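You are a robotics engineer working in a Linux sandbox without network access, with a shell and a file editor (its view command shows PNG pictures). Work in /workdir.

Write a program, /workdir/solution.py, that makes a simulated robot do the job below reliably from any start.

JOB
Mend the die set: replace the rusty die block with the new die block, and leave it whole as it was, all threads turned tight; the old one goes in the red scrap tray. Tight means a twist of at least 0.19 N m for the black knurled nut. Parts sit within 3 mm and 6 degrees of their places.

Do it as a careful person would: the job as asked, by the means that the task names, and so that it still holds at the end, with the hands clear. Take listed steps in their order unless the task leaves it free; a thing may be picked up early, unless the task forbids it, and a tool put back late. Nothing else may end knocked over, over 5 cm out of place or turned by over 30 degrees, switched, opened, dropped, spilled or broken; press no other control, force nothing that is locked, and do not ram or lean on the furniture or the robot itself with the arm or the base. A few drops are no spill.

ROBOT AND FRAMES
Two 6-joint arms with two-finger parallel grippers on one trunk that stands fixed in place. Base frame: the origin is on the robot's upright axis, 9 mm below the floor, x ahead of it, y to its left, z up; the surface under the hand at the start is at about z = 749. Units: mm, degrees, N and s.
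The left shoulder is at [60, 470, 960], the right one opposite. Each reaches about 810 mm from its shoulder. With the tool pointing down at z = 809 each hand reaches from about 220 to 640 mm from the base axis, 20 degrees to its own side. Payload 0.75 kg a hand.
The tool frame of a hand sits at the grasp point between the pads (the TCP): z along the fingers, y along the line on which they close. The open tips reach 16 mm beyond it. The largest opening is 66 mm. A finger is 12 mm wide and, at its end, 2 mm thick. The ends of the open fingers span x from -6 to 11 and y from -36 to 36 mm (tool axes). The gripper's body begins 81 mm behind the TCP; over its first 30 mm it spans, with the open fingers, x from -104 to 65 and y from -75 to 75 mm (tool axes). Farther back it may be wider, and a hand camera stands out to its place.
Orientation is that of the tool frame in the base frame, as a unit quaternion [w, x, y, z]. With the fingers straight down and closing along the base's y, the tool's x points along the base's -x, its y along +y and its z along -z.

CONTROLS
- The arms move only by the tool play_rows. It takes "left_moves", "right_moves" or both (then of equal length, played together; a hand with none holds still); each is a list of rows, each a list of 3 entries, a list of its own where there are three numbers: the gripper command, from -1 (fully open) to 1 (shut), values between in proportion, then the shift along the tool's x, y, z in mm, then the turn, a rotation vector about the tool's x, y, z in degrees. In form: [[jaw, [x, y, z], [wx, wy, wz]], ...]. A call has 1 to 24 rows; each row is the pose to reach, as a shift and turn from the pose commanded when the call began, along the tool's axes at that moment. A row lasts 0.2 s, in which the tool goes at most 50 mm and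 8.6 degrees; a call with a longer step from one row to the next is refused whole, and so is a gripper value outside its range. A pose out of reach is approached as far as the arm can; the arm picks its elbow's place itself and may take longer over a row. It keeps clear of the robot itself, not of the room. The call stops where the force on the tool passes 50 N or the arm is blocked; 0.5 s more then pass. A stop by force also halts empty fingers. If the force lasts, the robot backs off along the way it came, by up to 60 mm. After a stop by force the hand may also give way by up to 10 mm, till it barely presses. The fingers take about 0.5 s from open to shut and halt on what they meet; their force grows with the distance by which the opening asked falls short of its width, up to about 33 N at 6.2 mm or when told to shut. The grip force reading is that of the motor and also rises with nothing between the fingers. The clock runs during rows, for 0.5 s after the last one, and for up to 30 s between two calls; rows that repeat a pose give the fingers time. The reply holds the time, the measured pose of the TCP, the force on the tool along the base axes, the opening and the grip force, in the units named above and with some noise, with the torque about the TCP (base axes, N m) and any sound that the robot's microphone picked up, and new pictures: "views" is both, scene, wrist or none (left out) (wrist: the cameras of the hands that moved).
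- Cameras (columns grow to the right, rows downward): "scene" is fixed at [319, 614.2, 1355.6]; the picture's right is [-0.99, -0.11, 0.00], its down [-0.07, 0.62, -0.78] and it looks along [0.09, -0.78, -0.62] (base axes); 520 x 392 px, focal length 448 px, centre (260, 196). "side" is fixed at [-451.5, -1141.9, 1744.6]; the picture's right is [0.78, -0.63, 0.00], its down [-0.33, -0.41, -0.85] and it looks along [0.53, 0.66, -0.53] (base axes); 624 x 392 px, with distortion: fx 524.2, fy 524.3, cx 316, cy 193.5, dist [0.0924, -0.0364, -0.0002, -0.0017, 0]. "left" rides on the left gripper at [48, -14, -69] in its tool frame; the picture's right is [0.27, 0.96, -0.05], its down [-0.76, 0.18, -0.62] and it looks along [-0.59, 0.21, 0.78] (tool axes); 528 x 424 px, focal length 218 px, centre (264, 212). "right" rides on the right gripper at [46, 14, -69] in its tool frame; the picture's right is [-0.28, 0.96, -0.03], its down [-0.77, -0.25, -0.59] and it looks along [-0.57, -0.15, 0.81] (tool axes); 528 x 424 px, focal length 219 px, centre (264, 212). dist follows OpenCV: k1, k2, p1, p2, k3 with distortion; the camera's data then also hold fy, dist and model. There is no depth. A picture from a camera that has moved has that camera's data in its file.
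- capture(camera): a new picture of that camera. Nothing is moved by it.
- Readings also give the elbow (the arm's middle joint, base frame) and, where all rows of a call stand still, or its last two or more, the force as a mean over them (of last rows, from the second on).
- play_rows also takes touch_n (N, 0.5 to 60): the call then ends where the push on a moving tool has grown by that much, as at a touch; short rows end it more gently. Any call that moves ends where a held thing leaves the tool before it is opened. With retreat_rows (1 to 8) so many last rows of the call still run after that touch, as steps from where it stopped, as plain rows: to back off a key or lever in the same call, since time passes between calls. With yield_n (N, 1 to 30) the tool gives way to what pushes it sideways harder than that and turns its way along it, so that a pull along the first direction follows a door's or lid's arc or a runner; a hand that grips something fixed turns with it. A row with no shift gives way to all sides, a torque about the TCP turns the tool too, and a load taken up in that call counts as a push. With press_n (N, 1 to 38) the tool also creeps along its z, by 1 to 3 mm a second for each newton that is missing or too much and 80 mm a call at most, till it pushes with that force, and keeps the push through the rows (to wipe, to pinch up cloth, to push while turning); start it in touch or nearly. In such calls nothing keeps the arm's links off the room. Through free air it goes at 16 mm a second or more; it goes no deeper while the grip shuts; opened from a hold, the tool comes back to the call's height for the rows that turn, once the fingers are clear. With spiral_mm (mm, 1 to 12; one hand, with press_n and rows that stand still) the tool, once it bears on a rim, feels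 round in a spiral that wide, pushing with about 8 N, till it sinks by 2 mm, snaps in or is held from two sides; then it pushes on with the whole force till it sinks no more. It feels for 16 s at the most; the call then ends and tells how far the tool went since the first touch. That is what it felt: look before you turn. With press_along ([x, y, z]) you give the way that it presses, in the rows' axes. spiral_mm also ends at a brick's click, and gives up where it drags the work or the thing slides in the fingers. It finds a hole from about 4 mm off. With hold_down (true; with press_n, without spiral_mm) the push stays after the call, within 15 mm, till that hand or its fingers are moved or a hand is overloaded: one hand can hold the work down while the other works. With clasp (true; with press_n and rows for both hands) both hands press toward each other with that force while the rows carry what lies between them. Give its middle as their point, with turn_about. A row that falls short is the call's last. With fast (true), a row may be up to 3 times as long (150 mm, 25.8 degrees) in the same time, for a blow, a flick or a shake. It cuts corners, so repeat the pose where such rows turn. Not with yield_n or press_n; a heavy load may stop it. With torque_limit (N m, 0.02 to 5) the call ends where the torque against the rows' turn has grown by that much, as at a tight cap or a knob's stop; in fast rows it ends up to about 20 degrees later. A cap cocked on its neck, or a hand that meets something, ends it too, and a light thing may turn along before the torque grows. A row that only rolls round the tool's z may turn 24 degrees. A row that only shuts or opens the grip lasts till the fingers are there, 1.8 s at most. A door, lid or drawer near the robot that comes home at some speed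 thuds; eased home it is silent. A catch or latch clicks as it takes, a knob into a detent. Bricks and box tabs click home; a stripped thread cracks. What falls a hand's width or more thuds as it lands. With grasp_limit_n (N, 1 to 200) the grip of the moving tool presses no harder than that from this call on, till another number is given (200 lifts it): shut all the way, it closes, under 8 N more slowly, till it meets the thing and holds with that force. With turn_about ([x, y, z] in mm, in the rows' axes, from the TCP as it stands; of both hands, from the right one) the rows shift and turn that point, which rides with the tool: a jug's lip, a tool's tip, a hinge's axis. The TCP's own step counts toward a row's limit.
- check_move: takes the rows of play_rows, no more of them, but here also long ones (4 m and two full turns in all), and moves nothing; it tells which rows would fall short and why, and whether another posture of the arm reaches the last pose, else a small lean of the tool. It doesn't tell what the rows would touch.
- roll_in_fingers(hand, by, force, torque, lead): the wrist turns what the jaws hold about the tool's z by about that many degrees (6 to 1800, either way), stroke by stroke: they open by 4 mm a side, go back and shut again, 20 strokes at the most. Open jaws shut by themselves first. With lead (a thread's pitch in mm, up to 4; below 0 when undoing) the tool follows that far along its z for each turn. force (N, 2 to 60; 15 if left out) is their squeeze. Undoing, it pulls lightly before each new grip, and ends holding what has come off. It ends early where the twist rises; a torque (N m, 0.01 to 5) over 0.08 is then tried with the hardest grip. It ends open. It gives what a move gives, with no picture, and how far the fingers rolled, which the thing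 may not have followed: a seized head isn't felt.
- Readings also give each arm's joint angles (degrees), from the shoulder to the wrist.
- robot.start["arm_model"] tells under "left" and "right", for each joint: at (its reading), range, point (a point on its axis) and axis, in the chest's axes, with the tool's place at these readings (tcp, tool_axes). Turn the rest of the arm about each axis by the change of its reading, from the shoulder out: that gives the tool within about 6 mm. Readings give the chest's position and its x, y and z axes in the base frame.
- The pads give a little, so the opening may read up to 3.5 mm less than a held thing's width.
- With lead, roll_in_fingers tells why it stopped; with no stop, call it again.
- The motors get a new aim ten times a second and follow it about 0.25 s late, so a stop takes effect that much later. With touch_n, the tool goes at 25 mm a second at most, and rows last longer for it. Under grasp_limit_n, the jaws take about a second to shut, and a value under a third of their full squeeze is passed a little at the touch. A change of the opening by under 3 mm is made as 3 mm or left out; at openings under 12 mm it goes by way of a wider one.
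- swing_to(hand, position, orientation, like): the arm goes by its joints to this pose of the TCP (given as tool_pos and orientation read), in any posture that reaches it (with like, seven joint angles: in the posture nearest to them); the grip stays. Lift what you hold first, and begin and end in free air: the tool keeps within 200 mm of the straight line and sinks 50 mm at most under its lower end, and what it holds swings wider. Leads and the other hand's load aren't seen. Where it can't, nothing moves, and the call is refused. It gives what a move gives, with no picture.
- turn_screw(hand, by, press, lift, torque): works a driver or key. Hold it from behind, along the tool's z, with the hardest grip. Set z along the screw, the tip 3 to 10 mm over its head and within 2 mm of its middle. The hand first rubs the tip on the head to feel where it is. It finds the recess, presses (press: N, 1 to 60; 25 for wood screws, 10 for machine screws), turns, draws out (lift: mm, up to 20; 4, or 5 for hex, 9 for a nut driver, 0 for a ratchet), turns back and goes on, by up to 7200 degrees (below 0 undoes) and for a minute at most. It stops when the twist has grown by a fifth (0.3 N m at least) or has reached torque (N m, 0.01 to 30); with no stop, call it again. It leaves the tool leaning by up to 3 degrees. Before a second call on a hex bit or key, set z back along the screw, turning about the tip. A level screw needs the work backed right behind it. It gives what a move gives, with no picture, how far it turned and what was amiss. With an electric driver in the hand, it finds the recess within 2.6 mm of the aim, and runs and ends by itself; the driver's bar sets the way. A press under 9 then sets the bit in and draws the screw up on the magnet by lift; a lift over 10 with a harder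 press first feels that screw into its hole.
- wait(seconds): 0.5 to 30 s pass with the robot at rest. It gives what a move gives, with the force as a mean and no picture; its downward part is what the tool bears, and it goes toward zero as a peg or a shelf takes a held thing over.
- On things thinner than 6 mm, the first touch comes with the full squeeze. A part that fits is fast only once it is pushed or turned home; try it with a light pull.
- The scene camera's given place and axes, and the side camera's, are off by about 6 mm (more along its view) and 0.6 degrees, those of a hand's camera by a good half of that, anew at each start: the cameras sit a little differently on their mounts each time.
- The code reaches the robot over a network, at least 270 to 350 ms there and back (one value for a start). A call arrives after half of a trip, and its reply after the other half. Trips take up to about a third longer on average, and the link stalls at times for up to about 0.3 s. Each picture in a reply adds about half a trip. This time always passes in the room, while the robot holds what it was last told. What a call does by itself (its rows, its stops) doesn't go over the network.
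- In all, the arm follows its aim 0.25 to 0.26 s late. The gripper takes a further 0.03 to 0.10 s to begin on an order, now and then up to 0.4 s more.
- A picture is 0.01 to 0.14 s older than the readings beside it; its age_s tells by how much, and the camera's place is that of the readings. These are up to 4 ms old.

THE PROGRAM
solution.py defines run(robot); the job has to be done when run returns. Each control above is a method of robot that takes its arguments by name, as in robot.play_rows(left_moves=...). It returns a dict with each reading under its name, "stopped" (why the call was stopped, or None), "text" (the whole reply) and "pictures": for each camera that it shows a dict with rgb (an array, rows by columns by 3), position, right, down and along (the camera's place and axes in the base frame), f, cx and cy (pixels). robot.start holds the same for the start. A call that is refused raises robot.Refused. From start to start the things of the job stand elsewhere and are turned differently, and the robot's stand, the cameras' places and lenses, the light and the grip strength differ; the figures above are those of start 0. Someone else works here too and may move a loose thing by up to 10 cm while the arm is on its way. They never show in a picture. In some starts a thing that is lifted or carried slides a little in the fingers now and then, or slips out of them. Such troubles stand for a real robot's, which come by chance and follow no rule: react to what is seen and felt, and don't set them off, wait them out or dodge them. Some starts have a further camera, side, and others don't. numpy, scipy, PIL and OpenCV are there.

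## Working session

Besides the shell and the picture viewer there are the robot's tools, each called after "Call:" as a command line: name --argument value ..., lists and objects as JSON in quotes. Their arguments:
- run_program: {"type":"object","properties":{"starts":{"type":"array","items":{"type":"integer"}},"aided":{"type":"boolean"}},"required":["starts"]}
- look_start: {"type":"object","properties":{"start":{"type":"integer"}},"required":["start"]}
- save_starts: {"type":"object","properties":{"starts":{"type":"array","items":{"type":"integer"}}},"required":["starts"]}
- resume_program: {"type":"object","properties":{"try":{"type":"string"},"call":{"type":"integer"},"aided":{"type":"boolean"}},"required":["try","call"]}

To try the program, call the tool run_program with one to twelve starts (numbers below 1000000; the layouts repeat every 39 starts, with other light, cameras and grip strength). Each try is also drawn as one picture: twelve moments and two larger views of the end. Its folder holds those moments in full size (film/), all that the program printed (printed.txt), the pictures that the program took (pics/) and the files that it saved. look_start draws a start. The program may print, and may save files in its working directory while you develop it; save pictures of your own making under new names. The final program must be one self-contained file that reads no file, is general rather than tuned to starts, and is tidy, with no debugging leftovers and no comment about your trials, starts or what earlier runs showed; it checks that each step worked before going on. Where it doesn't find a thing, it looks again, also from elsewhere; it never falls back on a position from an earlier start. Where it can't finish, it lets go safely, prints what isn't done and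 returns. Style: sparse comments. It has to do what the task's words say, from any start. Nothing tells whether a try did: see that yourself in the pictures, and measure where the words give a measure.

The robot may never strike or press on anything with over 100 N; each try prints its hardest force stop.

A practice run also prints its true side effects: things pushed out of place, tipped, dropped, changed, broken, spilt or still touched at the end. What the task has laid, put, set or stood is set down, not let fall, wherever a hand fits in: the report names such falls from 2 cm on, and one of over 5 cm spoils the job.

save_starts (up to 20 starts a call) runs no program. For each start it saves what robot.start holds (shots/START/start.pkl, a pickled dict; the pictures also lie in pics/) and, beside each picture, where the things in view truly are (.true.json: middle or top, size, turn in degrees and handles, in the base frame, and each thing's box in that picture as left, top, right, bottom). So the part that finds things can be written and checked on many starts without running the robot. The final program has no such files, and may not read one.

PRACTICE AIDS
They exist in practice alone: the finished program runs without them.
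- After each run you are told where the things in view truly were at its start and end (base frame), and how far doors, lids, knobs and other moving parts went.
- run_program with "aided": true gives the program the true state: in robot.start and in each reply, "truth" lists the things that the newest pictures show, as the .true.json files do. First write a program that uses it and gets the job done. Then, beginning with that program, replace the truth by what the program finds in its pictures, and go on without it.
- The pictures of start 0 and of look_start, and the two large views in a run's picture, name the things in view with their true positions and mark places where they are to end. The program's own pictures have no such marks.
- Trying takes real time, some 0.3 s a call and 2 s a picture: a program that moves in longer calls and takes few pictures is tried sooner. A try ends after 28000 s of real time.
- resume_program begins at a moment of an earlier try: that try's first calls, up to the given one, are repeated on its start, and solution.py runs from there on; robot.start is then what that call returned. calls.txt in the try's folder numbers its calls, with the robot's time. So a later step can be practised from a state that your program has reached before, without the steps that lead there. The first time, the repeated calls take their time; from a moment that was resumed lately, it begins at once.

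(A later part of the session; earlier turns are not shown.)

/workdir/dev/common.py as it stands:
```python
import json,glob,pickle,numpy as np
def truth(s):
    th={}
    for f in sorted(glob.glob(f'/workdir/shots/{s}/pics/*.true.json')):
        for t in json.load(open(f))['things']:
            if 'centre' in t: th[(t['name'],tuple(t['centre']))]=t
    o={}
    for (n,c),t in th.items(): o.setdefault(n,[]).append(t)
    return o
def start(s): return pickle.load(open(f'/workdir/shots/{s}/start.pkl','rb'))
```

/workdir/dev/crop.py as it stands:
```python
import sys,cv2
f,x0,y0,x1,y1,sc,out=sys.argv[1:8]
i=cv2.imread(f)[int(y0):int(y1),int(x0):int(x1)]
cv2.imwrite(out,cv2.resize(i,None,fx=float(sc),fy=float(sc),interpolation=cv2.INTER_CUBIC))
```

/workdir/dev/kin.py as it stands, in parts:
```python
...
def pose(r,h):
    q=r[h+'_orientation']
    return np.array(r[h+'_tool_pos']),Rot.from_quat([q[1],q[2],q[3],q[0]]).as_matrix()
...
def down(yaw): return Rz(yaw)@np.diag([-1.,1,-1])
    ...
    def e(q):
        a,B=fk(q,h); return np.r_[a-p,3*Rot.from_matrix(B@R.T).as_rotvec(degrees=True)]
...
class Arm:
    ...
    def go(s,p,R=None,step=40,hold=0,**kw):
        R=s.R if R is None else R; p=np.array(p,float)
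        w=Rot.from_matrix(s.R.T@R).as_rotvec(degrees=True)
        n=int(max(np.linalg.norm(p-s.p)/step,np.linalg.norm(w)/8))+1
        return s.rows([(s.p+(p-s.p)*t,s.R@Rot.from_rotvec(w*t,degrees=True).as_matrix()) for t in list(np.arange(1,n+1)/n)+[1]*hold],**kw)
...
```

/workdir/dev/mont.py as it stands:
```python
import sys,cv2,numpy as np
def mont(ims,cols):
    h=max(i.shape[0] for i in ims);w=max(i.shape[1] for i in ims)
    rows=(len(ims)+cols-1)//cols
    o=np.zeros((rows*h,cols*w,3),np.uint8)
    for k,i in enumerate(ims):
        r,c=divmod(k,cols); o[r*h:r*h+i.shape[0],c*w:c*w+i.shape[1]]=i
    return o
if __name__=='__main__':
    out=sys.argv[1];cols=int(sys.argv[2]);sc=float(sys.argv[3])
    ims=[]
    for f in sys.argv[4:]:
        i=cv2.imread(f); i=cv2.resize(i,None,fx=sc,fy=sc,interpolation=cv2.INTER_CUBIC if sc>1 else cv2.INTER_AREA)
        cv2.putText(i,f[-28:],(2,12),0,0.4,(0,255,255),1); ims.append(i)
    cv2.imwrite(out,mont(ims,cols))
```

```bash
cd /workdir; cat > dev/fingerfit.py <<'E'
import sys; sys.path.insert(0,'/workdir/dev')
from kin import *
from common import *
from mont import mont
import cv2
from scipy.optimize import least_squares
np.set_printoptions(precision=3,suppress=True,linewidth=200)
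def profile(img,uv,n,reach):
    s=np.arange(-reach-1,reach+1.01,.5);t=np.stack([-n[:,1],n[:,0]],1);o=0
    for a in(-1,0,1):
        P=(uv[:,None]+a*t[:,None]+s[None,:,None]*n[:,None]).astype(np.float32)
        o=o+cv2.remap(img,P[...,0],P[...,1],cv2.INTER_LINEAR,borderMode=cv2.BORDER_REPLICATE)/3
    return s,o
def model(g,gap):
    P=[];D=[]
    for sg in(-1,1):
        A=np.array([g[0],sg*(gap/2+g[6]),g[7]]);B=np.array([g[1],sg*(gap/2+g[8]),g[9]])
        da=np.array([g[2],sg*g[3],-1]);db=np.array([g[4],sg*g[5],-1])
        for t in np.linspace(2,50,20): P+=[A+t*da,B+t*db];D+=[-da*sg,db*sg]
        for t in np.linspace(.2,.8,6): P+=[A+t*(B-A)];D+=[(B-A)/9*sg]
    return np.array(P),np.array(D)
def proj(V,e,P):
    Q=(P-V['p']-e[:3])@(Rot.from_rotvec(e[3:],degrees=True).as_matrix()@V['R'])
    return Q[:,:2]/Q[:,2:]*V['f']+[263.5,211.5]
def view(d,h):
    c=d['pictures'][h];p,R=pose(d,h)
    return dict(p=R.T@(c['position']-p),R=R.T@np.array([c['right'],c['down'],c['along']]).T,f=c['f'],gap=d[h+'_finger_gap'],rgb=c['rgb'],img=cv2.GaussianBlur(c['rgb'].astype(np.float32)@np.float32([.3,.55,.15]),(0,0),.7),e=np.zeros(6))
def match(V,g,reach):
    P,D=model(g,V['gap']);uv=proj(V,V['e'],P);t=proj(V,V['e'],P+.01*D)-uv;t/=np.linalg.norm(t,axis=1)[:,None]
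    n=np.stack([-t[:,1],t[:,0]],1)
    s,o=profile(V['img'] if reach<3 else np.minimum(V['img'],75),uv,n,reach);G=o[:,2:]-o[:,:-2];s=s[1:-1]
    i=G[:,1:-1].argmax(1)+1;k=np.arange(len(i));a,b,c=G[k,i-1],G[k,i],G[k,i+1]
    off=s[i]+.25*np.clip((c-a)/np.maximum(2*b-a-c,1e-3),-1,1)
    V['m']=uv+n*off[:,None];V['n']=n;V['w']=(b>8)&(uv[:,0]>3)&(uv[:,0]<524)&(uv[:,1]<420)
def res(V,g,e): return ((proj(V,e,model(g,V['gap'])[0])-V['m'])*V['n']).sum(1)*V['w']
SIG=np.array([2.5,2.5,2.5,.25,.25,.25])
if __name__=='__main__':
    Vs=[view(start(s),h) for h in('right','left') for s in range(40)]
    g=np.array([7.3,-2.3,.29,.03,-.29,.03,0,16,0,16])
    for reach in(28,14,6,2.5,2,2):
        H=np.eye(10)*1e-3;b=0
        for V in Vs:
            match(V,g,reach);sc=max(.3,reach/10)
            for it in range(5):
                r=res(V,g,V['e']);w=1/(1+(r/sc/(4 if it<2 else 1.5))**2)/sc**2/3
                Je=np.array([(res(V,g,V['e']+1e-3*v)-r)/1e-3 for v in np.eye(6)]).T
                He=Je.T*w@Je+np.diag(SIG**-2.);V['e']=V['e']-np.linalg.solve(He,Je.T*w@r+V['e']/SIG**2)
            r=res(V,g,V['e']);Jg=np.array([(res(V,g+1e-4*v,V['e'])-r)/1e-4 for v in np.eye(10)]).T
            X=Jg.T*w@Je;H=H+Jg.T*w@Jg-X@np.linalg.solve(He,X.T);b=b+Jg.T*w@r;V['K']=np.linalg.solve(He,X.T);V['r']=np.median(abs(r[V['w']]))
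        d=-np.linalg.solve(H,b);g=g+d
        for V in Vs:V['e']=V['e']-V['K']@d
        E=np.array([V['e'] for V in Vs]);print(g,np.mean([V['r'] for V in Vs]),np.max([V['r'] for V in Vs]))
    print(E[:40].mean(0),E[40:].mean(0),E.std(0),abs(E).max(0),E[0])
    print(np.array([V['R'].T@V['e'][:3] for V in Vs]).std(0))
    ims=[]
    for V in sorted(Vs,key=lambda V:-V['r'])[:4]:
        im=cv2.resize(V['rgb'][...,::-1],None,fx=1.5,fy=1.5)
        for u in proj(V,V['e'],model(g,V['gap'])[0]): cv2.circle(im,tuple(((u+.5)*1.5).astype(int).tolist()),1,(0,0,255),-1)
        ims.append(im[120:520])
    cv2.imwrite('/tmp/a.png',mont(ims,2))
E
time python3 dev/fingerfit.py
```

```text
[ 9.383  2.045  0.279  0.131 -0.374  0.1    0.482 16.879 -1.507  9.133] 1.4794364055270812 3.068646905021276
[12.441  4.532  0.241  0.291 -0.37   0.105 -1.955  9.537 -2.812  7.895] 0.6043596441055485 1.7915551933021998
[12.703  4.574  0.222  0.374 -0.361  0.102 -2.139  9.263 -2.864  7.574] 0.30061778952953216 0.4810104490689969
[14.123  5.734  0.213  0.4   -0.355  0.097 -3.279  7.05  -3.861  5.661] 0.13092761386839702 0.29772748038349506
[13.436  4.657  0.21   0.412 -0.352  0.096 -2.713  8.406 -3.195  7.256] 0.09447743725882465 0.26412569657189944
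[13.346  4.47   0.208  0.416 -0.352  0.096 -2.636  8.58  -3.081  7.531] 0.08962647701347877 0.2695595905744444
[ 0.096 -0.19  -0.629 -0.023  0.006  0.129] [-0.085  2.099  0.636  0.014 -0.006 -0.129] [2.218 2.234 3.308 0.196 0.174 0.361] [6.52  6.085 7.363 0.488 0.508 1.075] [-2.313  0.405  0.49  -0.43  -0.192  0.14 ]
[2.108 1.914 3.568]
real	0m6.941s
user	0m6.925s
sys	0m0.196s
```

View /tmp/a.png

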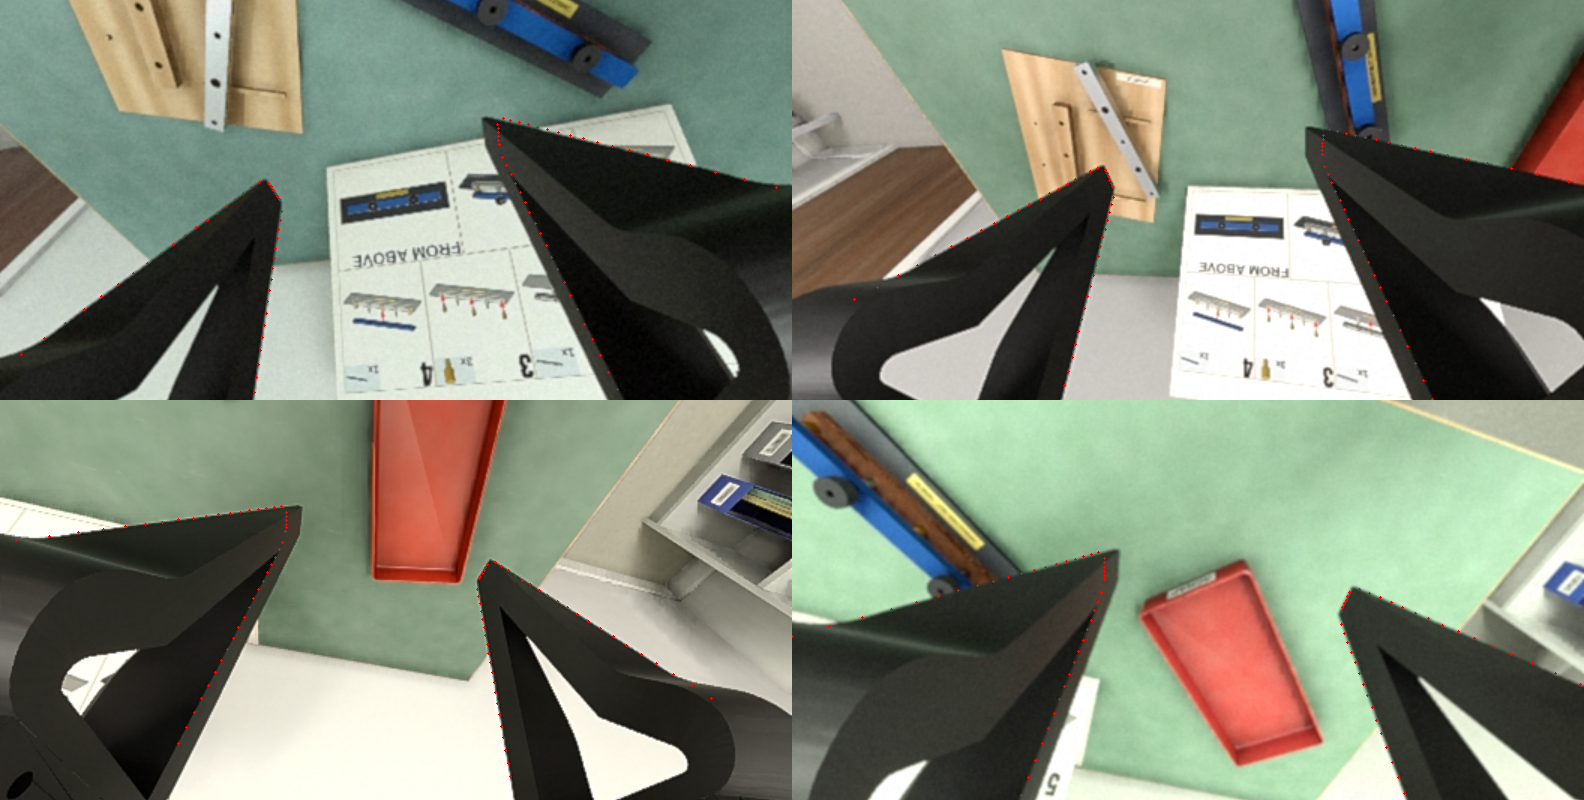

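```bash
cd /workdir; python3 - <<'E'
s=open('dev/fingerfit.py').read()
s=s.replace("""        A=np.array([g[0],sg*(gap/2+g[6]),g[7]]);B=np.array([g[1],sg*(gap/2+g[8]),g[9]])""","""        A=np.array([g[0],sg*(gap/2+g[8]),g[7]]);B=np.array([g[1],sg*(gap/2+g[8]),g[9]]);A2=A+[0,sg*g[6],0]""")
s=s.replace("P+=[A+t*da,B+t*db]","P+=[A2+t*da*.7,B+t*db]").replace("np.linspace(.2,.8,6)","np.linspace(.2,.8,12)")
s=s.replace("g=np.array([7.3,-2.3,.29,.03,-.29,.03,0,16,0,16])","g=np.array([10,1,.21,.41,-.35,.09,0,15,0,15])").replace("for reach in(28,14,6,2.5,2,2)","for reach in(28,20,14,8,5,2.5,2,2,2)")
open('dev/fingerfit.py','w').write(s)
E
time python3 dev/fingerfit.py
```

```text
[11.852  4.121  0.214  0.404 -0.382  0.111  3.667  8.271 -2.628  8.143] 0.5511559255946317 1.217820292365968
[12.336  4.511  0.214  0.405 -0.373  0.108  3.384  7.493 -2.898  7.563] 0.30218935103061184 0.8858090568768154
[12.488  4.594  0.214  0.406 -0.368  0.105  3.133  7.338 -2.952  7.388] 0.24767849972520262 0.5823939657029601
[12.747  4.834  0.215  0.404 -0.363  0.102  2.932  6.944 -3.106  6.947] 0.1932222413392926 0.498654018897424
[12.845  4.911  0.217  0.4   -0.359  0.1    2.817  6.818 -3.154  6.802] 0.16708117469101488 0.45837843996724703
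[13.696  5.171  0.207  0.419 -0.359  0.099  2.018  6.478 -3.562  6.486] 0.20749520214682268 0.44420486931702036
[13.144  4.418  0.207  0.421 -0.356  0.098  1.977  7.566 -3.121  7.582] 0.08192714327492218 0.32735354489540786
[13.085  4.334  0.207  0.42  -0.356  0.098  1.971  7.692 -3.072  7.71 ] 0.08047888408083735 0.3045541486587737
[13.082  4.326  0.207  0.42  -0.356  0.098  1.963  7.704 -3.067  7.722] 0.08125447345151526 0.2969757440729129
[ 0.09  -0.187 -0.551  0.013 -0.003  0.043] [-0.07   2.038  0.559 -0.02   0.003 -0.049] [2.208 2.211 3.27  0.198 0.163 0.273] [6.699 6.18  7.403 0.477 0.448 1.068] [-2.482  0.318  0.502 -0.42  -0.141  0.037]
[2.105 1.961 3.488]
real	0m13.339s
user	0m13.367s
sys	0m0.163s
```

View /tmp/a.png

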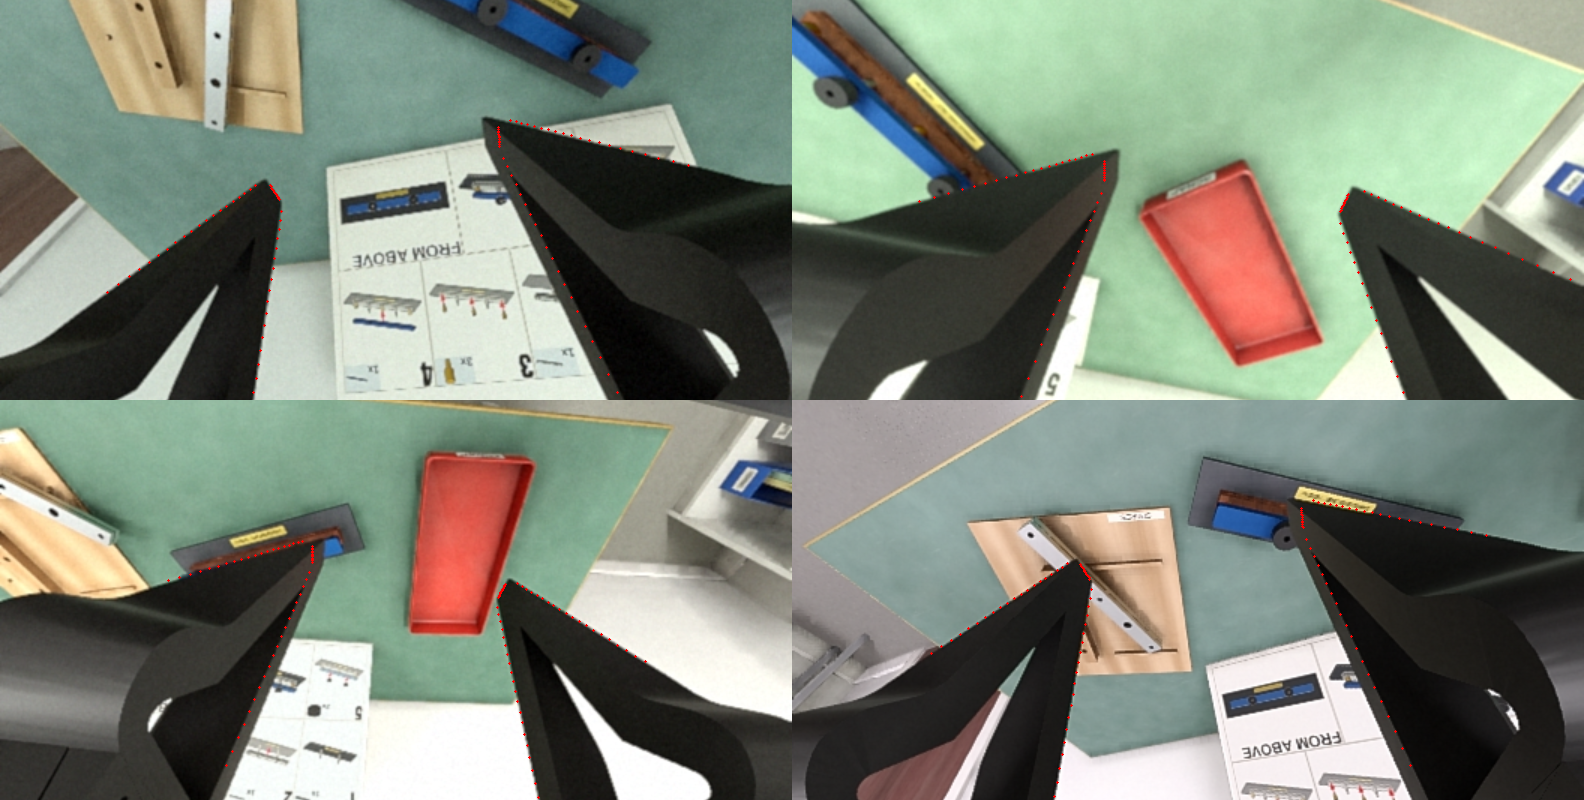

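```bash
cd /workdir; python3 - <<'E'
s=open('dev/fingerfit.py').read()
s=s.replace("H=np.eye(10)*1e-3;b=0","H=np.eye(10)*1e-3;b=0\n        if reach>2.2: H[7,7]=H[8,8]=H[9,9]=1e9")
s=s.replace("[10,1,.21,.41,-.35,.09,0,15,0,15]","[10,1,.21,.41,-.35,.09,0,16,0,16]")
open('dev/fingerfit.py','w').write(s)
E
time python3 dev/fingerfit.py
```

```text
[ 8.496  0.147  0.214  0.404 -0.38   0.109  3.591 16.     0.    16.   ] 0.5472902320365408 1.2967262576096994
[ 8.546 -0.033  0.213  0.408 -0.371  0.107  3.529 16.     0.    16.   ] 0.31700180659242383 0.706947297764514
[ 8.613 -0.044  0.213  0.408 -0.366  0.104  3.371 16.     0.    16.   ] 0.24873777253785662 0.5867987811643289
[ 8.695 -0.053  0.214  0.407 -0.361  0.101  3.169 16.     0.    16.   ] 0.19279304623130564 0.5138140026470194
[ 8.742 -0.052  0.215  0.404 -0.358  0.099  3.057 16.     0.    16.   ] 0.16495487459212507 0.46192258114948836
[ 9.056 -0.499  0.207  0.419 -0.357  0.098  2.246 16.     0.    16.   ] 0.21197401667307555 0.45232661131638385
[13.121  4.377  0.206  0.422 -0.357  0.098  1.959  7.604 -3.106  7.611] 0.08531933057512443 0.36842182532935974
[13.286  4.576  0.207  0.42  -0.356  0.098  1.953  7.29  -3.224  7.308] 0.08150582987125111 0.32182280458539964
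[13.098  4.347  0.207  0.42  -0.356  0.098  1.964  7.669 -3.079  7.687] 0.08101598985380651 0.33436888243512175
[ 0.089 -0.194 -0.55   0.013 -0.002  0.042] [-0.07   2.045  0.558 -0.019  0.002 -0.048] [2.207 2.218 3.271 0.198 0.163 0.274] [6.689 6.174 7.438 0.468 0.467 1.069] [-2.469  0.307  0.53  -0.415 -0.157  0.032]
[2.111 1.964 3.487]
real	0m11.606s
user	0m11.714s
sys	0m0.096s
```

View /tmp/a.png

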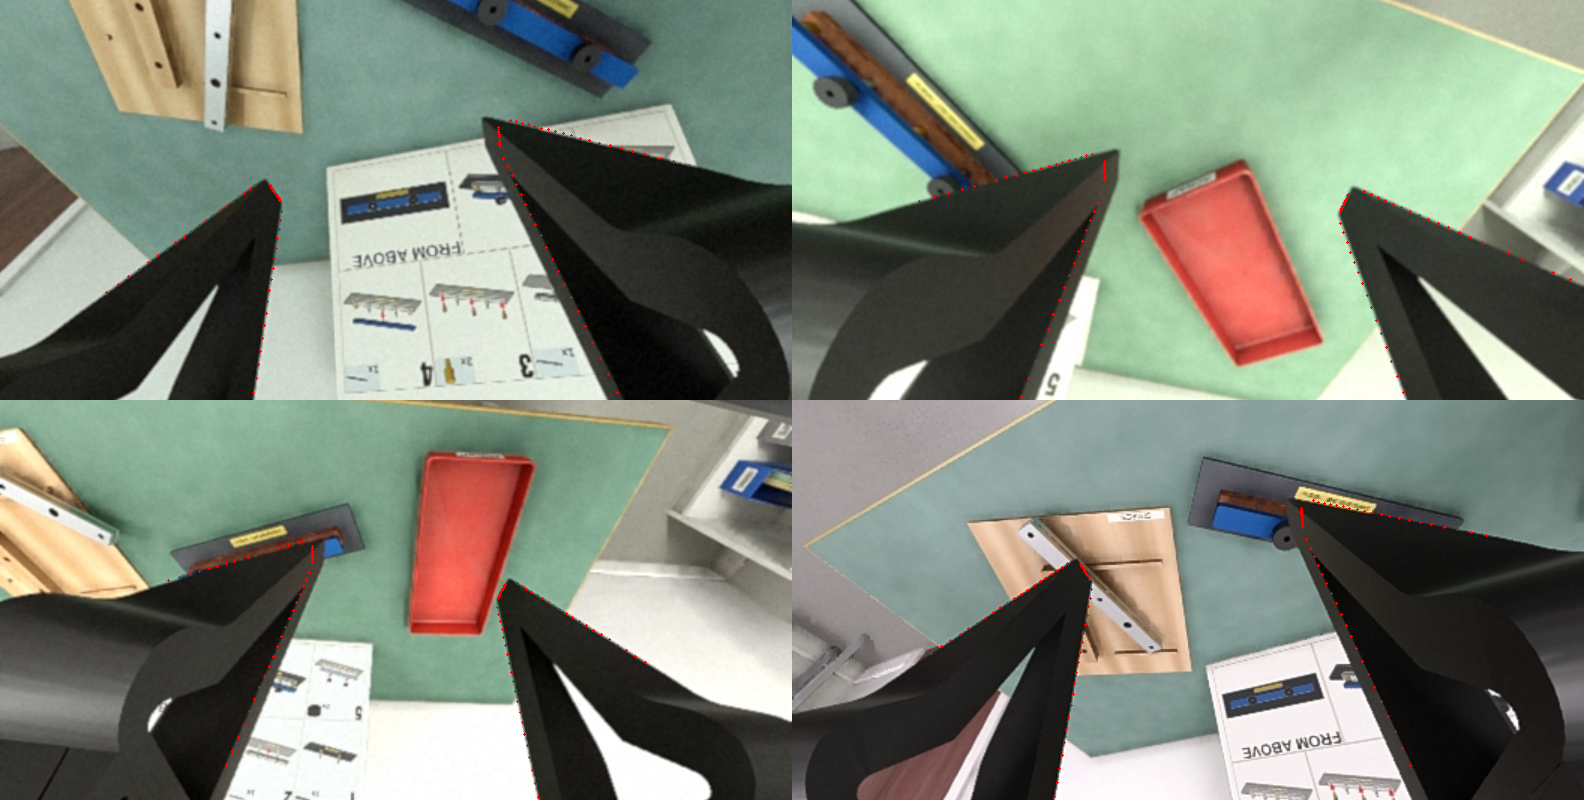

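```bash
cd /workdir; python3 - <<'E'
s=open('dev/fingerfit.py').read()
a=s.index('def model');b=s.index('def proj')
s=s[:a]+'''def model(g,V):
    P=[];D=[];gap=V['gap']
    for sg in(-1,1):
        u=g[2:8] if sg*V['p'][1]>0 else g[8:14]
        A=np.array([g[0],sg*gap/2,16]);B=np.array([g[1],sg*gap/2,16])
        da=np.array([u[0],sg*u[1],-1]);db=np.array([u[2],sg*u[3],-1])
        for t in np.linspace(2,40,16): P+=[A+[0,sg*u[4],0]+t*da*.7,B+[0,sg*u[5],0]+t*db];D+=[-da*sg,db*sg]
        for t in np.linspace(.2,.8,16): P+=[A+t*(B-A)];D+=[(B-A)/9*sg]
    return np.array(P),np.array(D)
'''+s[b:]
s=s.replace("model(g,V['gap'])","model(g,V)").replace("np.eye(10)","np.eye(14)").replace("\n        if reach>2.2: H[7,7]=H[8,8]=H[9,9]=1e9","")
s=s.replace("[10,1,.21,.41,-.35,.09,0,16,0,16]","[9,0]+[.21,.41,-.35,.09,1,0]*2")
s=s.replace("    ims=[]\n","    print(np.median([res(V,g,V['e']) for V in Vs[:40]],0).round(1))\n    ims=[]\n")
open('dev/fingerfit.py','w').write(s)
E
time python3 dev/fingerfit.py
```

```text
[ 9.838  2.289  0.198  0.438 -0.528  0.158  0.699 -0.654  0.203  0.441 -0.349  0.089 -1.271 -1.582] 0.49128531536561776 1.0847808814324988
[10.229  1.912  0.212  0.41  -0.482  0.145 -0.197 -0.605  0.204  0.445 -0.341  0.083 -2.626 -1.271] 0.3072532577885595 0.6163638159256142
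[10.168  1.494  0.216  0.406 -0.452  0.135 -0.161 -0.507  0.204  0.443 -0.342  0.085 -2.284 -1.01 ] 0.23901011752854381 0.5327726448760137
[10.194  1.442  0.215  0.409 -0.418  0.123 -0.238 -0.522  0.203  0.446 -0.346  0.089 -2.201 -0.979] 0.18039851987101035 0.48745039890538533
[10.186  1.292  0.213  0.415 -0.396  0.115 -0.238 -0.482  0.203  0.446 -0.343  0.087 -2.129 -0.874] 0.14637104353529534 0.36612360835984303
[ 9.997  0.524  0.202  0.436 -0.383  0.108 -0.008 -0.391  0.2    0.453 -0.359  0.098 -1.342 -0.657] 0.21962328048415491 0.3582127173645211
[ 9.824  0.157  0.2    0.441 -0.376  0.105  0.43  -0.276  0.2    0.452 -0.359  0.099 -0.629 -0.446] 0.08455093838501315 0.23743609401275084
[ 9.801  0.104  0.201  0.436 -0.374  0.104  0.509 -0.258  0.199  0.453 -0.36   0.099 -0.512 -0.425] 0.07944151997321491 0.26734744869879823
[ 9.777  0.087  0.201  0.435 -0.374  0.105  0.574 -0.252  0.2    0.45  -0.36   0.1   -0.417 -0.416] 0.07841522054337599 0.2695178258233748
[ 0.115  0.943 -0.276 -0.013 -0.003 -0.019] [-0.116  0.731  0.825 -0.001  0.005 -0.017] [2.399 2.006 3.6   0.178 0.11  0.247] [7.382 5.05  8.626 0.456 0.361 0.977] [-3.264  1.716  1.015 -0.431 -0.003  0.02 ]
[1.946 2.125 3.81 ]
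[ 0.2 -0.  -0.   0.  -0.  -0.  -0.  -0.  -0.  -0.1 -0.1 -0.  -0.  -0.  -0.  -0.   0.   0.   0.  -0.  -0.  -0.  -0.  -0.  -0.  -0.   0.  -0.  -0.   0.   0.   0.   0.  -0.   0.  -0.   0.   0.   0.
  0.   0.   0.   0.   0.   0.   0.   0.   0.   0.1  0.   0.   0.  -0.   0.  -0.  -0.  -0.  -0.  -0.  -0.  -0.  -0.  -0.  -0.   0.  -0.  -0.   0.   0.  -0.   0.  -0.1  0.   0.   0.   0.   0.   0.
  0.  -0.   0.1  0.   0.   0.   0.   0.   0.   0.   0.   0.   0.   0.   0.   0.   0.   0. ]
real	0m14.611s
user	0m14.693s
sys	0m0.108s
```

```bash
cd /workdir
cat > /tmp/r.py <<'E'
import sys; sys.path.insert(0,'/workdir/dev')
from common import *
np.set_printoptions(precision=2,suppress=True,linewidth=200)
D={}
for s in range(39):
    T=truth(s);so=T['die set sole'][0]
    k=(so['size'][0]/281+T['rusty die block'][0]['size'][0]/233.6+T['blue retainer'][0]['size'][0]/241.3)/3
    z0=np.mean([so['foot_top_z'][0],so['centre'][2]-27.8*k,so['foot_top_z'][1]-55.6*k,T['red scrap tray'][0]['foot_top_z'][0]])
    for n,L in T.items():
        for t in L:
            d=np.array(t['centre'])-so['centre']
            D.setdefault(n,[]).append(np.r_[t['size'],np.array(t['foot_top_z'])-z0,np.hypot(*d[:2]),k*k]/k)
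for n,v in D.items(): print(n,np.mean(v,0),np.std(v,0))
print(np.sort(np.array(D['black knurled nut'])[:,3]))
E
python3 /tmp/r.py; python3 dev/crop.py runs/003_start0/pics/026_right.png 90 0 528 230 3.5 /tmp/a.png
```

```text
die set sole [280.96  71.28  55.62  -0.02  55.65   0.     1.  ] [0.26 0.31 0.29 0.16 0.24 0.   0.05]
new die block [233.53  21.8   14.74   5.56  30.47 295.86   1.  ] [ 0.26  0.26  0.26  4.96  5.99 43.53  0.05]
punch pin [12.86 12.86 29.7  11.07 40.63 71.27  1.  ] [ 0.3   0.3   0.29  0.39  0.38 50.39  0.05]
blue retainer [241.41  21.8    8.96  41.4   50.26   0.     1.  ] [0.27 0.26 0.34 0.35 0.37 0.   0.05]
black knurled nut [25.7  25.7  14.74 50.73 65.59 53.47  1.  ] [0.26 0.26 0.26 0.64 0.69 0.41 0.05]
rusty die block [233.53  21.8   14.74   9.97  24.83   0.     1.  ] [0.26 0.26 0.26 0.37 0.32 0.   0.05]
red scrap tray [128.6  286.91  34.64  -0.02  34.75 313.28   1.  ] [ 0.32  0.34  0.29  0.16  0.32 54.96  0.05]
spares board [227.58 277.07  20.74  -0.03  20.88 345.72   0.99] [ 0.32  0.35  0.26  0.18  0.31 34.39  0.05]
die set leaflet [427.59 196.49 269.79  -0.03 270.23 308.95   0.98] [17.56  8.07 11.08  0.16 11.1  43.61  0.04]
[49.54 49.59 49.69 49.69 49.69 49.7  50.   50.   50.   50.05 50.08 50.13 50.13 50.16 50.17 50.17 50.18 50.18 50.18 50.21 50.21 50.25 50.29 50.33 50.33 50.36 50.36 50.36 50.38 50.38 50.42 50.42 50.46
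 50.54 50.54 50.54 50.59 50.61 50.68 50.72 50.72 50.74 50.74 50.76 50.76 50.83 50.85 50.87 50.87 50.88 50.9  51.   51.05 51.15 51.15 51.18 51.18 51.21 51.28 51.32 51.34 51.34 51.34 51.4  51.4  51.42
 51.42 51.47 51.57 51.62 51.62 51.78 51.79 51.81 51.84 51.85 52.13 52.26]
```

View /tmp/a.png

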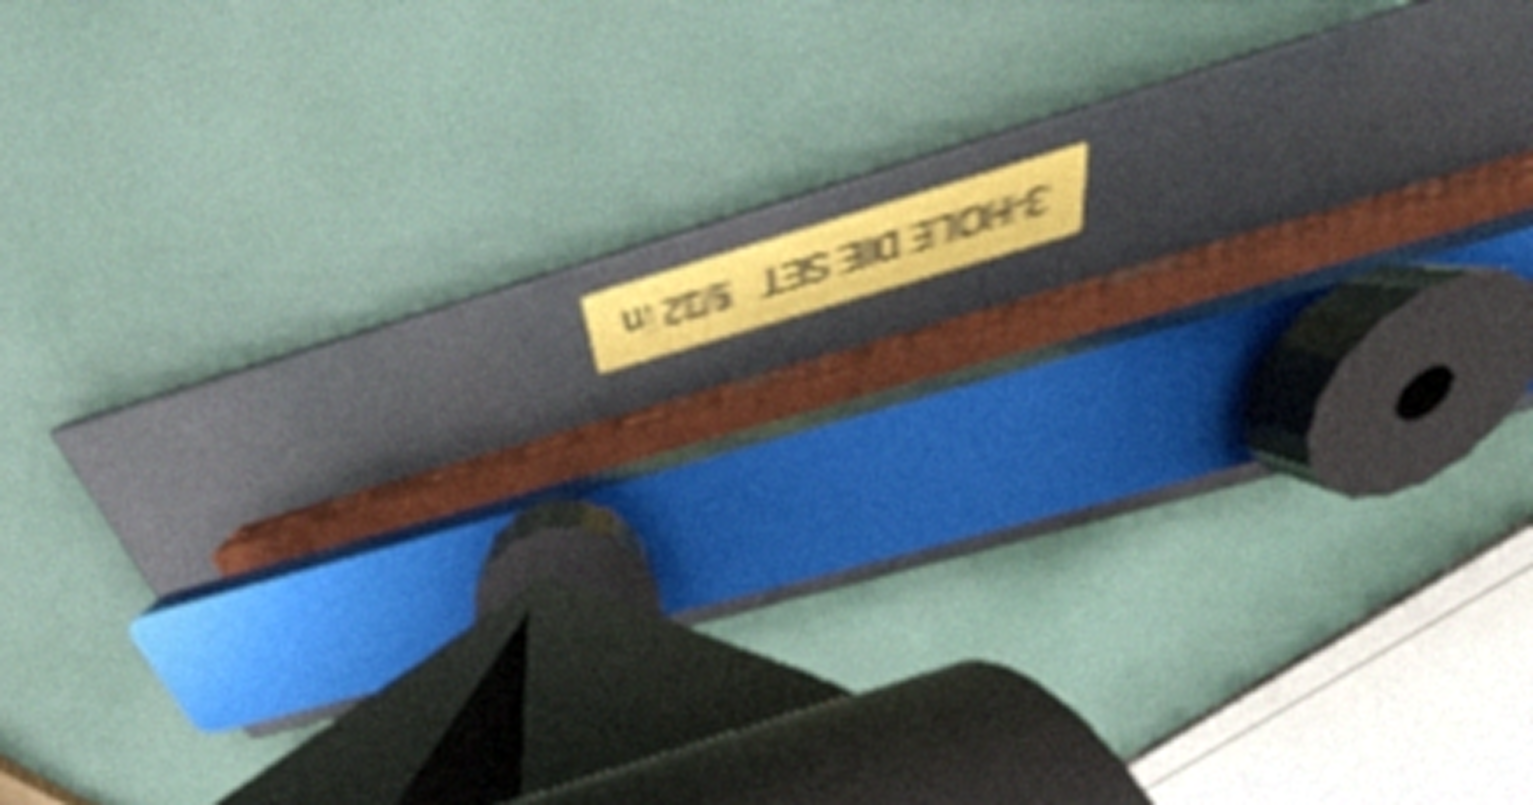

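```bash
cd /workdir
cat > solution.py <<'E'
import sys; sys.path.insert(0,'/workdir/dev')
from kin import *
def run(robot):
    T={t['name']:t for t in robot.start['truth']}
    c=np.array(T['blue retainer']['centre'])
    rng=np.random.default_rng(1)
    l=Arm(robot,'left'); l.go([350,400,1050])
    a=Arm(robot,'right')
    S=np.array([60,-470,0]); u=(c-S)*[1,1,0]; D=np.linalg.norm(u); u/=D; az=np.degrees(np.arctan2(u[1],u[0]))
    a.go(c+[0,0,150]-u*max(0,D-540),down(az))
    for i in range(30):
        p=c+[*rng.uniform(-60,60,2),rng.uniform(70,170)]-u*max(0,D-520)
        R=Rot.from_rotvec([*rng.uniform(-12,12,2),0],degrees=True).as_matrix()@down(az+[-150,-100,-50,0,50,100,150,75,0,-75][i%10])
        if i>=22:
            a.go(p+[0,0,-10]); p=c+[0,0,100]-u*max(0,D-520);R=down(0)
        a.jaw=[-1,-1,-.3,.2][i%4]
        a.go((a.p+p)/2,a.R@Rot.from_rotvec(Rot.from_matrix(a.R.T@R).as_rotvec()/2).as_matrix())
        a.go(p,R,hold=2,views='wrist')
    pickle.dump([robot.start]+[r for q,r in a.log if r['pictures']],open('log.pkl','wb'))
    pickle.dump([(q,{k:v for k,v in r.items() if k!='pictures'}) for q,r in a.log],open('mot.pkl','wb'))
E
cat > dev/geo.py <<'E'
import numpy as np, cv2
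from scipy.spatial.transform import Rotation as Rot
def rot(v): return cv2.Rodrigues(np.radians(np.asarray(v,float)))[0]
def rvec(R): return Rot.from_matrix(R[:3,:3]).as_rotvec(degrees=True)
def frame(p=(0,0,0),R=np.eye(3)):
    T=np.eye(4);T[:3,:3]=R;T[:3,3]=p;return T
def nudge(T,d): return frame(T[:3,3]+d[:3],rot(d[3:6])@T[:3,:3])
def apply(T,P): return np.asarray(P)@T[:3,:3].T+T[:3,3]
inv=np.linalg.inv
class Box:
    def __init__(s,l,w,z0,z1,x=0,y=0): s.lo=np.array([x-l/2,y-w/2,z0]);s.hi=np.array([x+l/2,y+w/2,z1])
    def hit(s,o,d):
        a,b=(s.lo+.05-o)/d,(s.hi-.05-o)/d
        n,f=np.minimum(a,b).max(1),np.maximum(a,b).min(1)
        return np.where((n<f)&(f>0),n,np.inf)
    def edges(s,eye,outline,step=3):
        c=[np.array([x,y,s.hi[2]]) for x,y in[(s.lo[0],s.lo[1]),(s.hi[0],s.lo[1]),(s.hi[0],s.hi[1]),(s.lo[0],s.hi[1])]]
        P=[];D=[]
        for a,b in zip(c,c[1:]+c[:1]):
            L=np.linalg.norm(b-a);d=(b-a)/L;n=int(max(L/step,10))
            p=a+np.linspace(2.5,L-2.5,n)[:,None]*d
            if outline and (eye-a)@[d[1],-d[0],0]>0: p[:,2]=s.lo[2]
            P.append(p);D.append(np.tile(d,(n,1)))
        return np.vstack(P),np.vstack(D)
class Cyl:
    def __init__(s,dia,z0,z1,x=0): s.r=dia/2;s.z0=z0;s.z1=z1;s.c=np.array([x,0,0.])
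    def hit(s,o,d):
        o=o-s.c;a=(d[:,:2]**2).sum(1);b=d[:,:2]@o[:2];q=b*b-a*(o[:2]@o[:2]-(s.r-.05)**2);r=np.sqrt(np.maximum(q,0))
        u,v=(s.z0+.05-o[2])/d[:,2],(s.z1-.05-o[2])/d[:,2]
        n,f=np.maximum((-b-r)/a,np.minimum(u,v)),np.minimum((-b+r)/a,np.maximum(u,v))
        return np.where((q>0)&(n<f)&(f>0),n,np.inf)
    def edges(s,eye,outline):
        a=np.linspace(0,2*np.pi,int(12+2*s.r),endpoint=False);N=np.stack([np.cos(a),np.sin(a),0*a],1)
        P=s.c+s.r*N;P[:,2]=np.where(outline&(((eye-P)*N).sum(1)>0),s.z0,s.z1)
        return P,np.cross([0,0,1],N)
def profile(img,uv,n,reach):
    s=np.arange(-reach-1,reach+1.01,.5);t=np.stack([-n[:,1],n[:,0]],1);o=0
    for a in(-1,0,1):
        P=(uv[:,None]+a*t[:,None]+s[None,:,None]*n[:,None]).astype(np.float32)
        o=o+cv2.remap(img,P[...,0],P[...,1],cv2.INTER_LINEAR,borderMode=cv2.BORDER_REPLICATE)/3
    return s,o
def step_edge(img,uv,n,reach):
    s,o=profile(img,uv,n,reach);G=o[:,:-2]-o[:,2:];s=s[1:-1]
    i=(G*(1-.4*(s/reach)**2))[:,1:-1].argmax(1)+1;k=np.arange(len(i));a,b,c=G[k,i-1],G[k,i],G[k,i+1]
    return s[i]+.25*np.clip((c-a)/np.maximum(2*b-a-c,1e-3),-2,2),b
def finger_mask(mount,f,gap,shape,grow=3):
    m=np.zeros(shape[:2],np.uint8)
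    for sg in(-1,1):
        P=np.array([[0,0,16],[10,0,16],[10,2,16],[0,2,16],[21,26,-40],[21,5,-40],[-23,6,-50],[-20,30,-50],[27,12,-52],[27,32,-52],[10,6,-64],[10,32,-64]],float)
        P[:,1]=sg*(P[:,1]+gap/2);Q=apply(inv(mount),P)
        uv=Q[:,:2]/np.maximum(Q[:,2:],3)*f+[263.5,211.5]
        cv2.fillConvexPoly(m,cv2.convexHull(uv.astype(np.int32)),1)
    return cv2.dilate(m,np.ones((2*grow+1,)*2,np.uint8))
E
```

```text
(no output)
```

Call:
run_program --starts '[0,20,13]' --aided true

```text
start 0: the program ran to its end; ended at 126 s after 70 calls; force stops 0; side effects: none; picture: runs/005_start0/film.png
truly, at the start (base frame, mm): die set sole middle [481.0, -109.0, 777.0], turned -129.0 degrees; new die block middle [430.0, -345.0, 768.0], turned 148.0 degrees; punch pin middle [414.0, -192.0, 775.0], turned -129.0 degrees; blue retainer middle [481.0, -109.0, 795.0], turned -129.0 degrees; black knurled nut middle [515.0, -67.0, 808.0], turned 139.0 degrees; black knurled nut middle [448.0, -150.0, 808.0], turned -82.0 degrees; rusty die block middle [481.0, -109.0, 767.0], turned -129.0 degrees; red scrap tray top [439.0, 141.0, 753.0], turned -103.0 degrees; red scrap tray middle [439.0, 141.0, 767.0], turned -103.0 degrees; spares board middle [387.0, -402.0, 760.0], turned -98.0 degrees
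truly, at the end (base frame, mm): die set sole middle [481.0, -109.0, 777.0], turned -129.0 degrees; new die block middle [430.0, -345.0, 768.0], turned 148.0 degrees; punch pin middle [414.0, -192.0, 775.0], turned -129.0 degrees; blue retainer middle [481.0, -109.0, 795.0], turned -129.0 degrees; black knurled nut middle [515.0, -67.0, 808.0], turned 139.0 degrees; black knurled nut middle [448.0, -150.0, 808.0], turned -82.0 degrees; rusty die block middle [481.0, -109.0, 767.0], turned -129.0 degrees; red scrap tray top [439.0, 141.0, 753.0], turned -103.0 degrees; die set leaflet middle [704.0, -147.0, 882.0], turned -100.0 degrees; spares board middle [387.0, -402.0, 760.0], turned -98.0 degrees; red scrap tray middle [439.0, 141.0, 767.0], turned -103.0 degrees

start 20: the program ran to its end; ended at 132 s after 70 calls; force stops 0; side effects: none; picture: runs/005_start20/film.png
truly, at the start (base frame, mm): die set sole middle [280.0, -21.0, 771.0], turned -94.0 degrees; new die block middle [503.0, -225.0, 751.0], turned -79.0 degrees; punch pin middle [287.0, 82.0, 769.0], turned -94.0 degrees; punch pin middle [280.0, -21.0, 769.0], turned -94.0 degrees; punch pin middle [274.0, -124.0, 769.0], turned -94.0 degrees; blue retainer middle [280.0, -21.0, 789.0], turned -94.0 degrees; black knurled nut middle [284.0, 31.0, 801.0], turned 147.0 degrees; black knurled nut middle [277.0, -73.0, 800.0], turned -94.0 degrees; rusty die block middle [280.0, -21.0, 761.0], turned -94.0 degrees; red scrap tray top [417.0, 275.0, 748.0], turned -82.0 degrees; red scrap tray middle [417.0, 275.0, 761.0], turned -82.0 degrees; die set leaflet middle [655.0, -43.0, 877.0], turned -91.0 degrees; spares board middle [411.0, -389.0, 754.0], turned -146.0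 degrees
truly, at the end (base frame, mm): die set sole middle [280.0, -21.0, 771.0], turned -94.0 degrees; new die block middle [503.0, -225.0, 751.0], turned -79.0 degrees; punch pin middle [287.0, 82.0, 769.0], turned -94.0 degrees; punch pin middle [280.0, -21.0, 769.0], turned -94.0 degrees; punch pin middle [274.0, -124.0, 769.0], turned -94.0 degrees; blue retainer middle [280.0, -21.0, 789.0], turned -94.0 degrees; black knurled nut middle [284.0, 31.0, 801.0], turned 147.0 degrees; black knurled nut middle [277.0, -73.0, 800.0], turned -94.0 degrees; rusty die block middle [280.0, -21.0, 761.0], turned -94.0 degrees; red scrap tray top [417.0, 275.0, 748.0], turned -82.0 degrees; red scrap tray middle [417.0, 275.0, 761.0], turned -82.0 degrees; die set leaflet middle [655.0, -43.0, 877.0], turned -91.0 degrees; spares board middle [411.0, -389.0, 754.0], turned -146.0 degrees

start 13: the program ran to its end; ended at 129 s after 70 calls; force stops 0; side effects: none; picture: runs/005_start13/film.png
truly, at the start (base frame, mm): die set sole middle [372.0, -103.0, 769.0], turned -81.0 degrees; new die block middle [505.0, -433.0, 760.0], turned -17.0 degrees; punch pin middle [388.0, -204.0, 767.0], turned -81.0 degrees; blue retainer middle [372.0, -103.0, 786.0], turned -81.0 degrees; black knurled nut middle [363.0, -52.0, 797.0], turned -81.0 degrees; black knurled nut middle [380.0, -154.0, 798.0], turned -37.0 degrees; rusty die block middle [372.0, -103.0, 759.0], turned -81.0 degrees; red scrap tray top [505.0, 260.0, 746.0], turned -107.0 degrees; die set leaflet middle [704.0, -121.0, 875.0], turned -89.0 degrees; red scrap tray middle [505.0, 260.0, 759.0], turned -107.0 degrees; spares board middle [454.0, -465.0, 752.0], turned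 -88.0 degrees
truly, at the end (base frame, mm): die set sole middle [372.0, -103.0, 769.0], turned -81.0 degrees; new die block middle [505.0, -433.0, 760.0], turned -17.0 degrees; punch pin middle [388.0, -204.0, 767.0], turned -81.0 degrees; blue retainer middle [372.0, -103.0, 786.0], turned -81.0 degrees; black knurled nut middle [363.0, -52.0, 797.0], turned -81.0 degrees; black knurled nut middle [380.0, -154.0, 798.0], turned -37.0 degrees; rusty die block middle [372.0, -103.0, 759.0], turned -81.0 degrees; red scrap tray top [505.0, 260.0, 746.0], turned -107.0 degrees; die set leaflet middle [704.0, -121.0, 875.0], turned -89.0 degrees; red scrap tray middle [505.0, 260.0, 759.0], turned -107.0 degrees; spares board middle [454.0, -465.0, 752.0], turned -88.0 degrees
```

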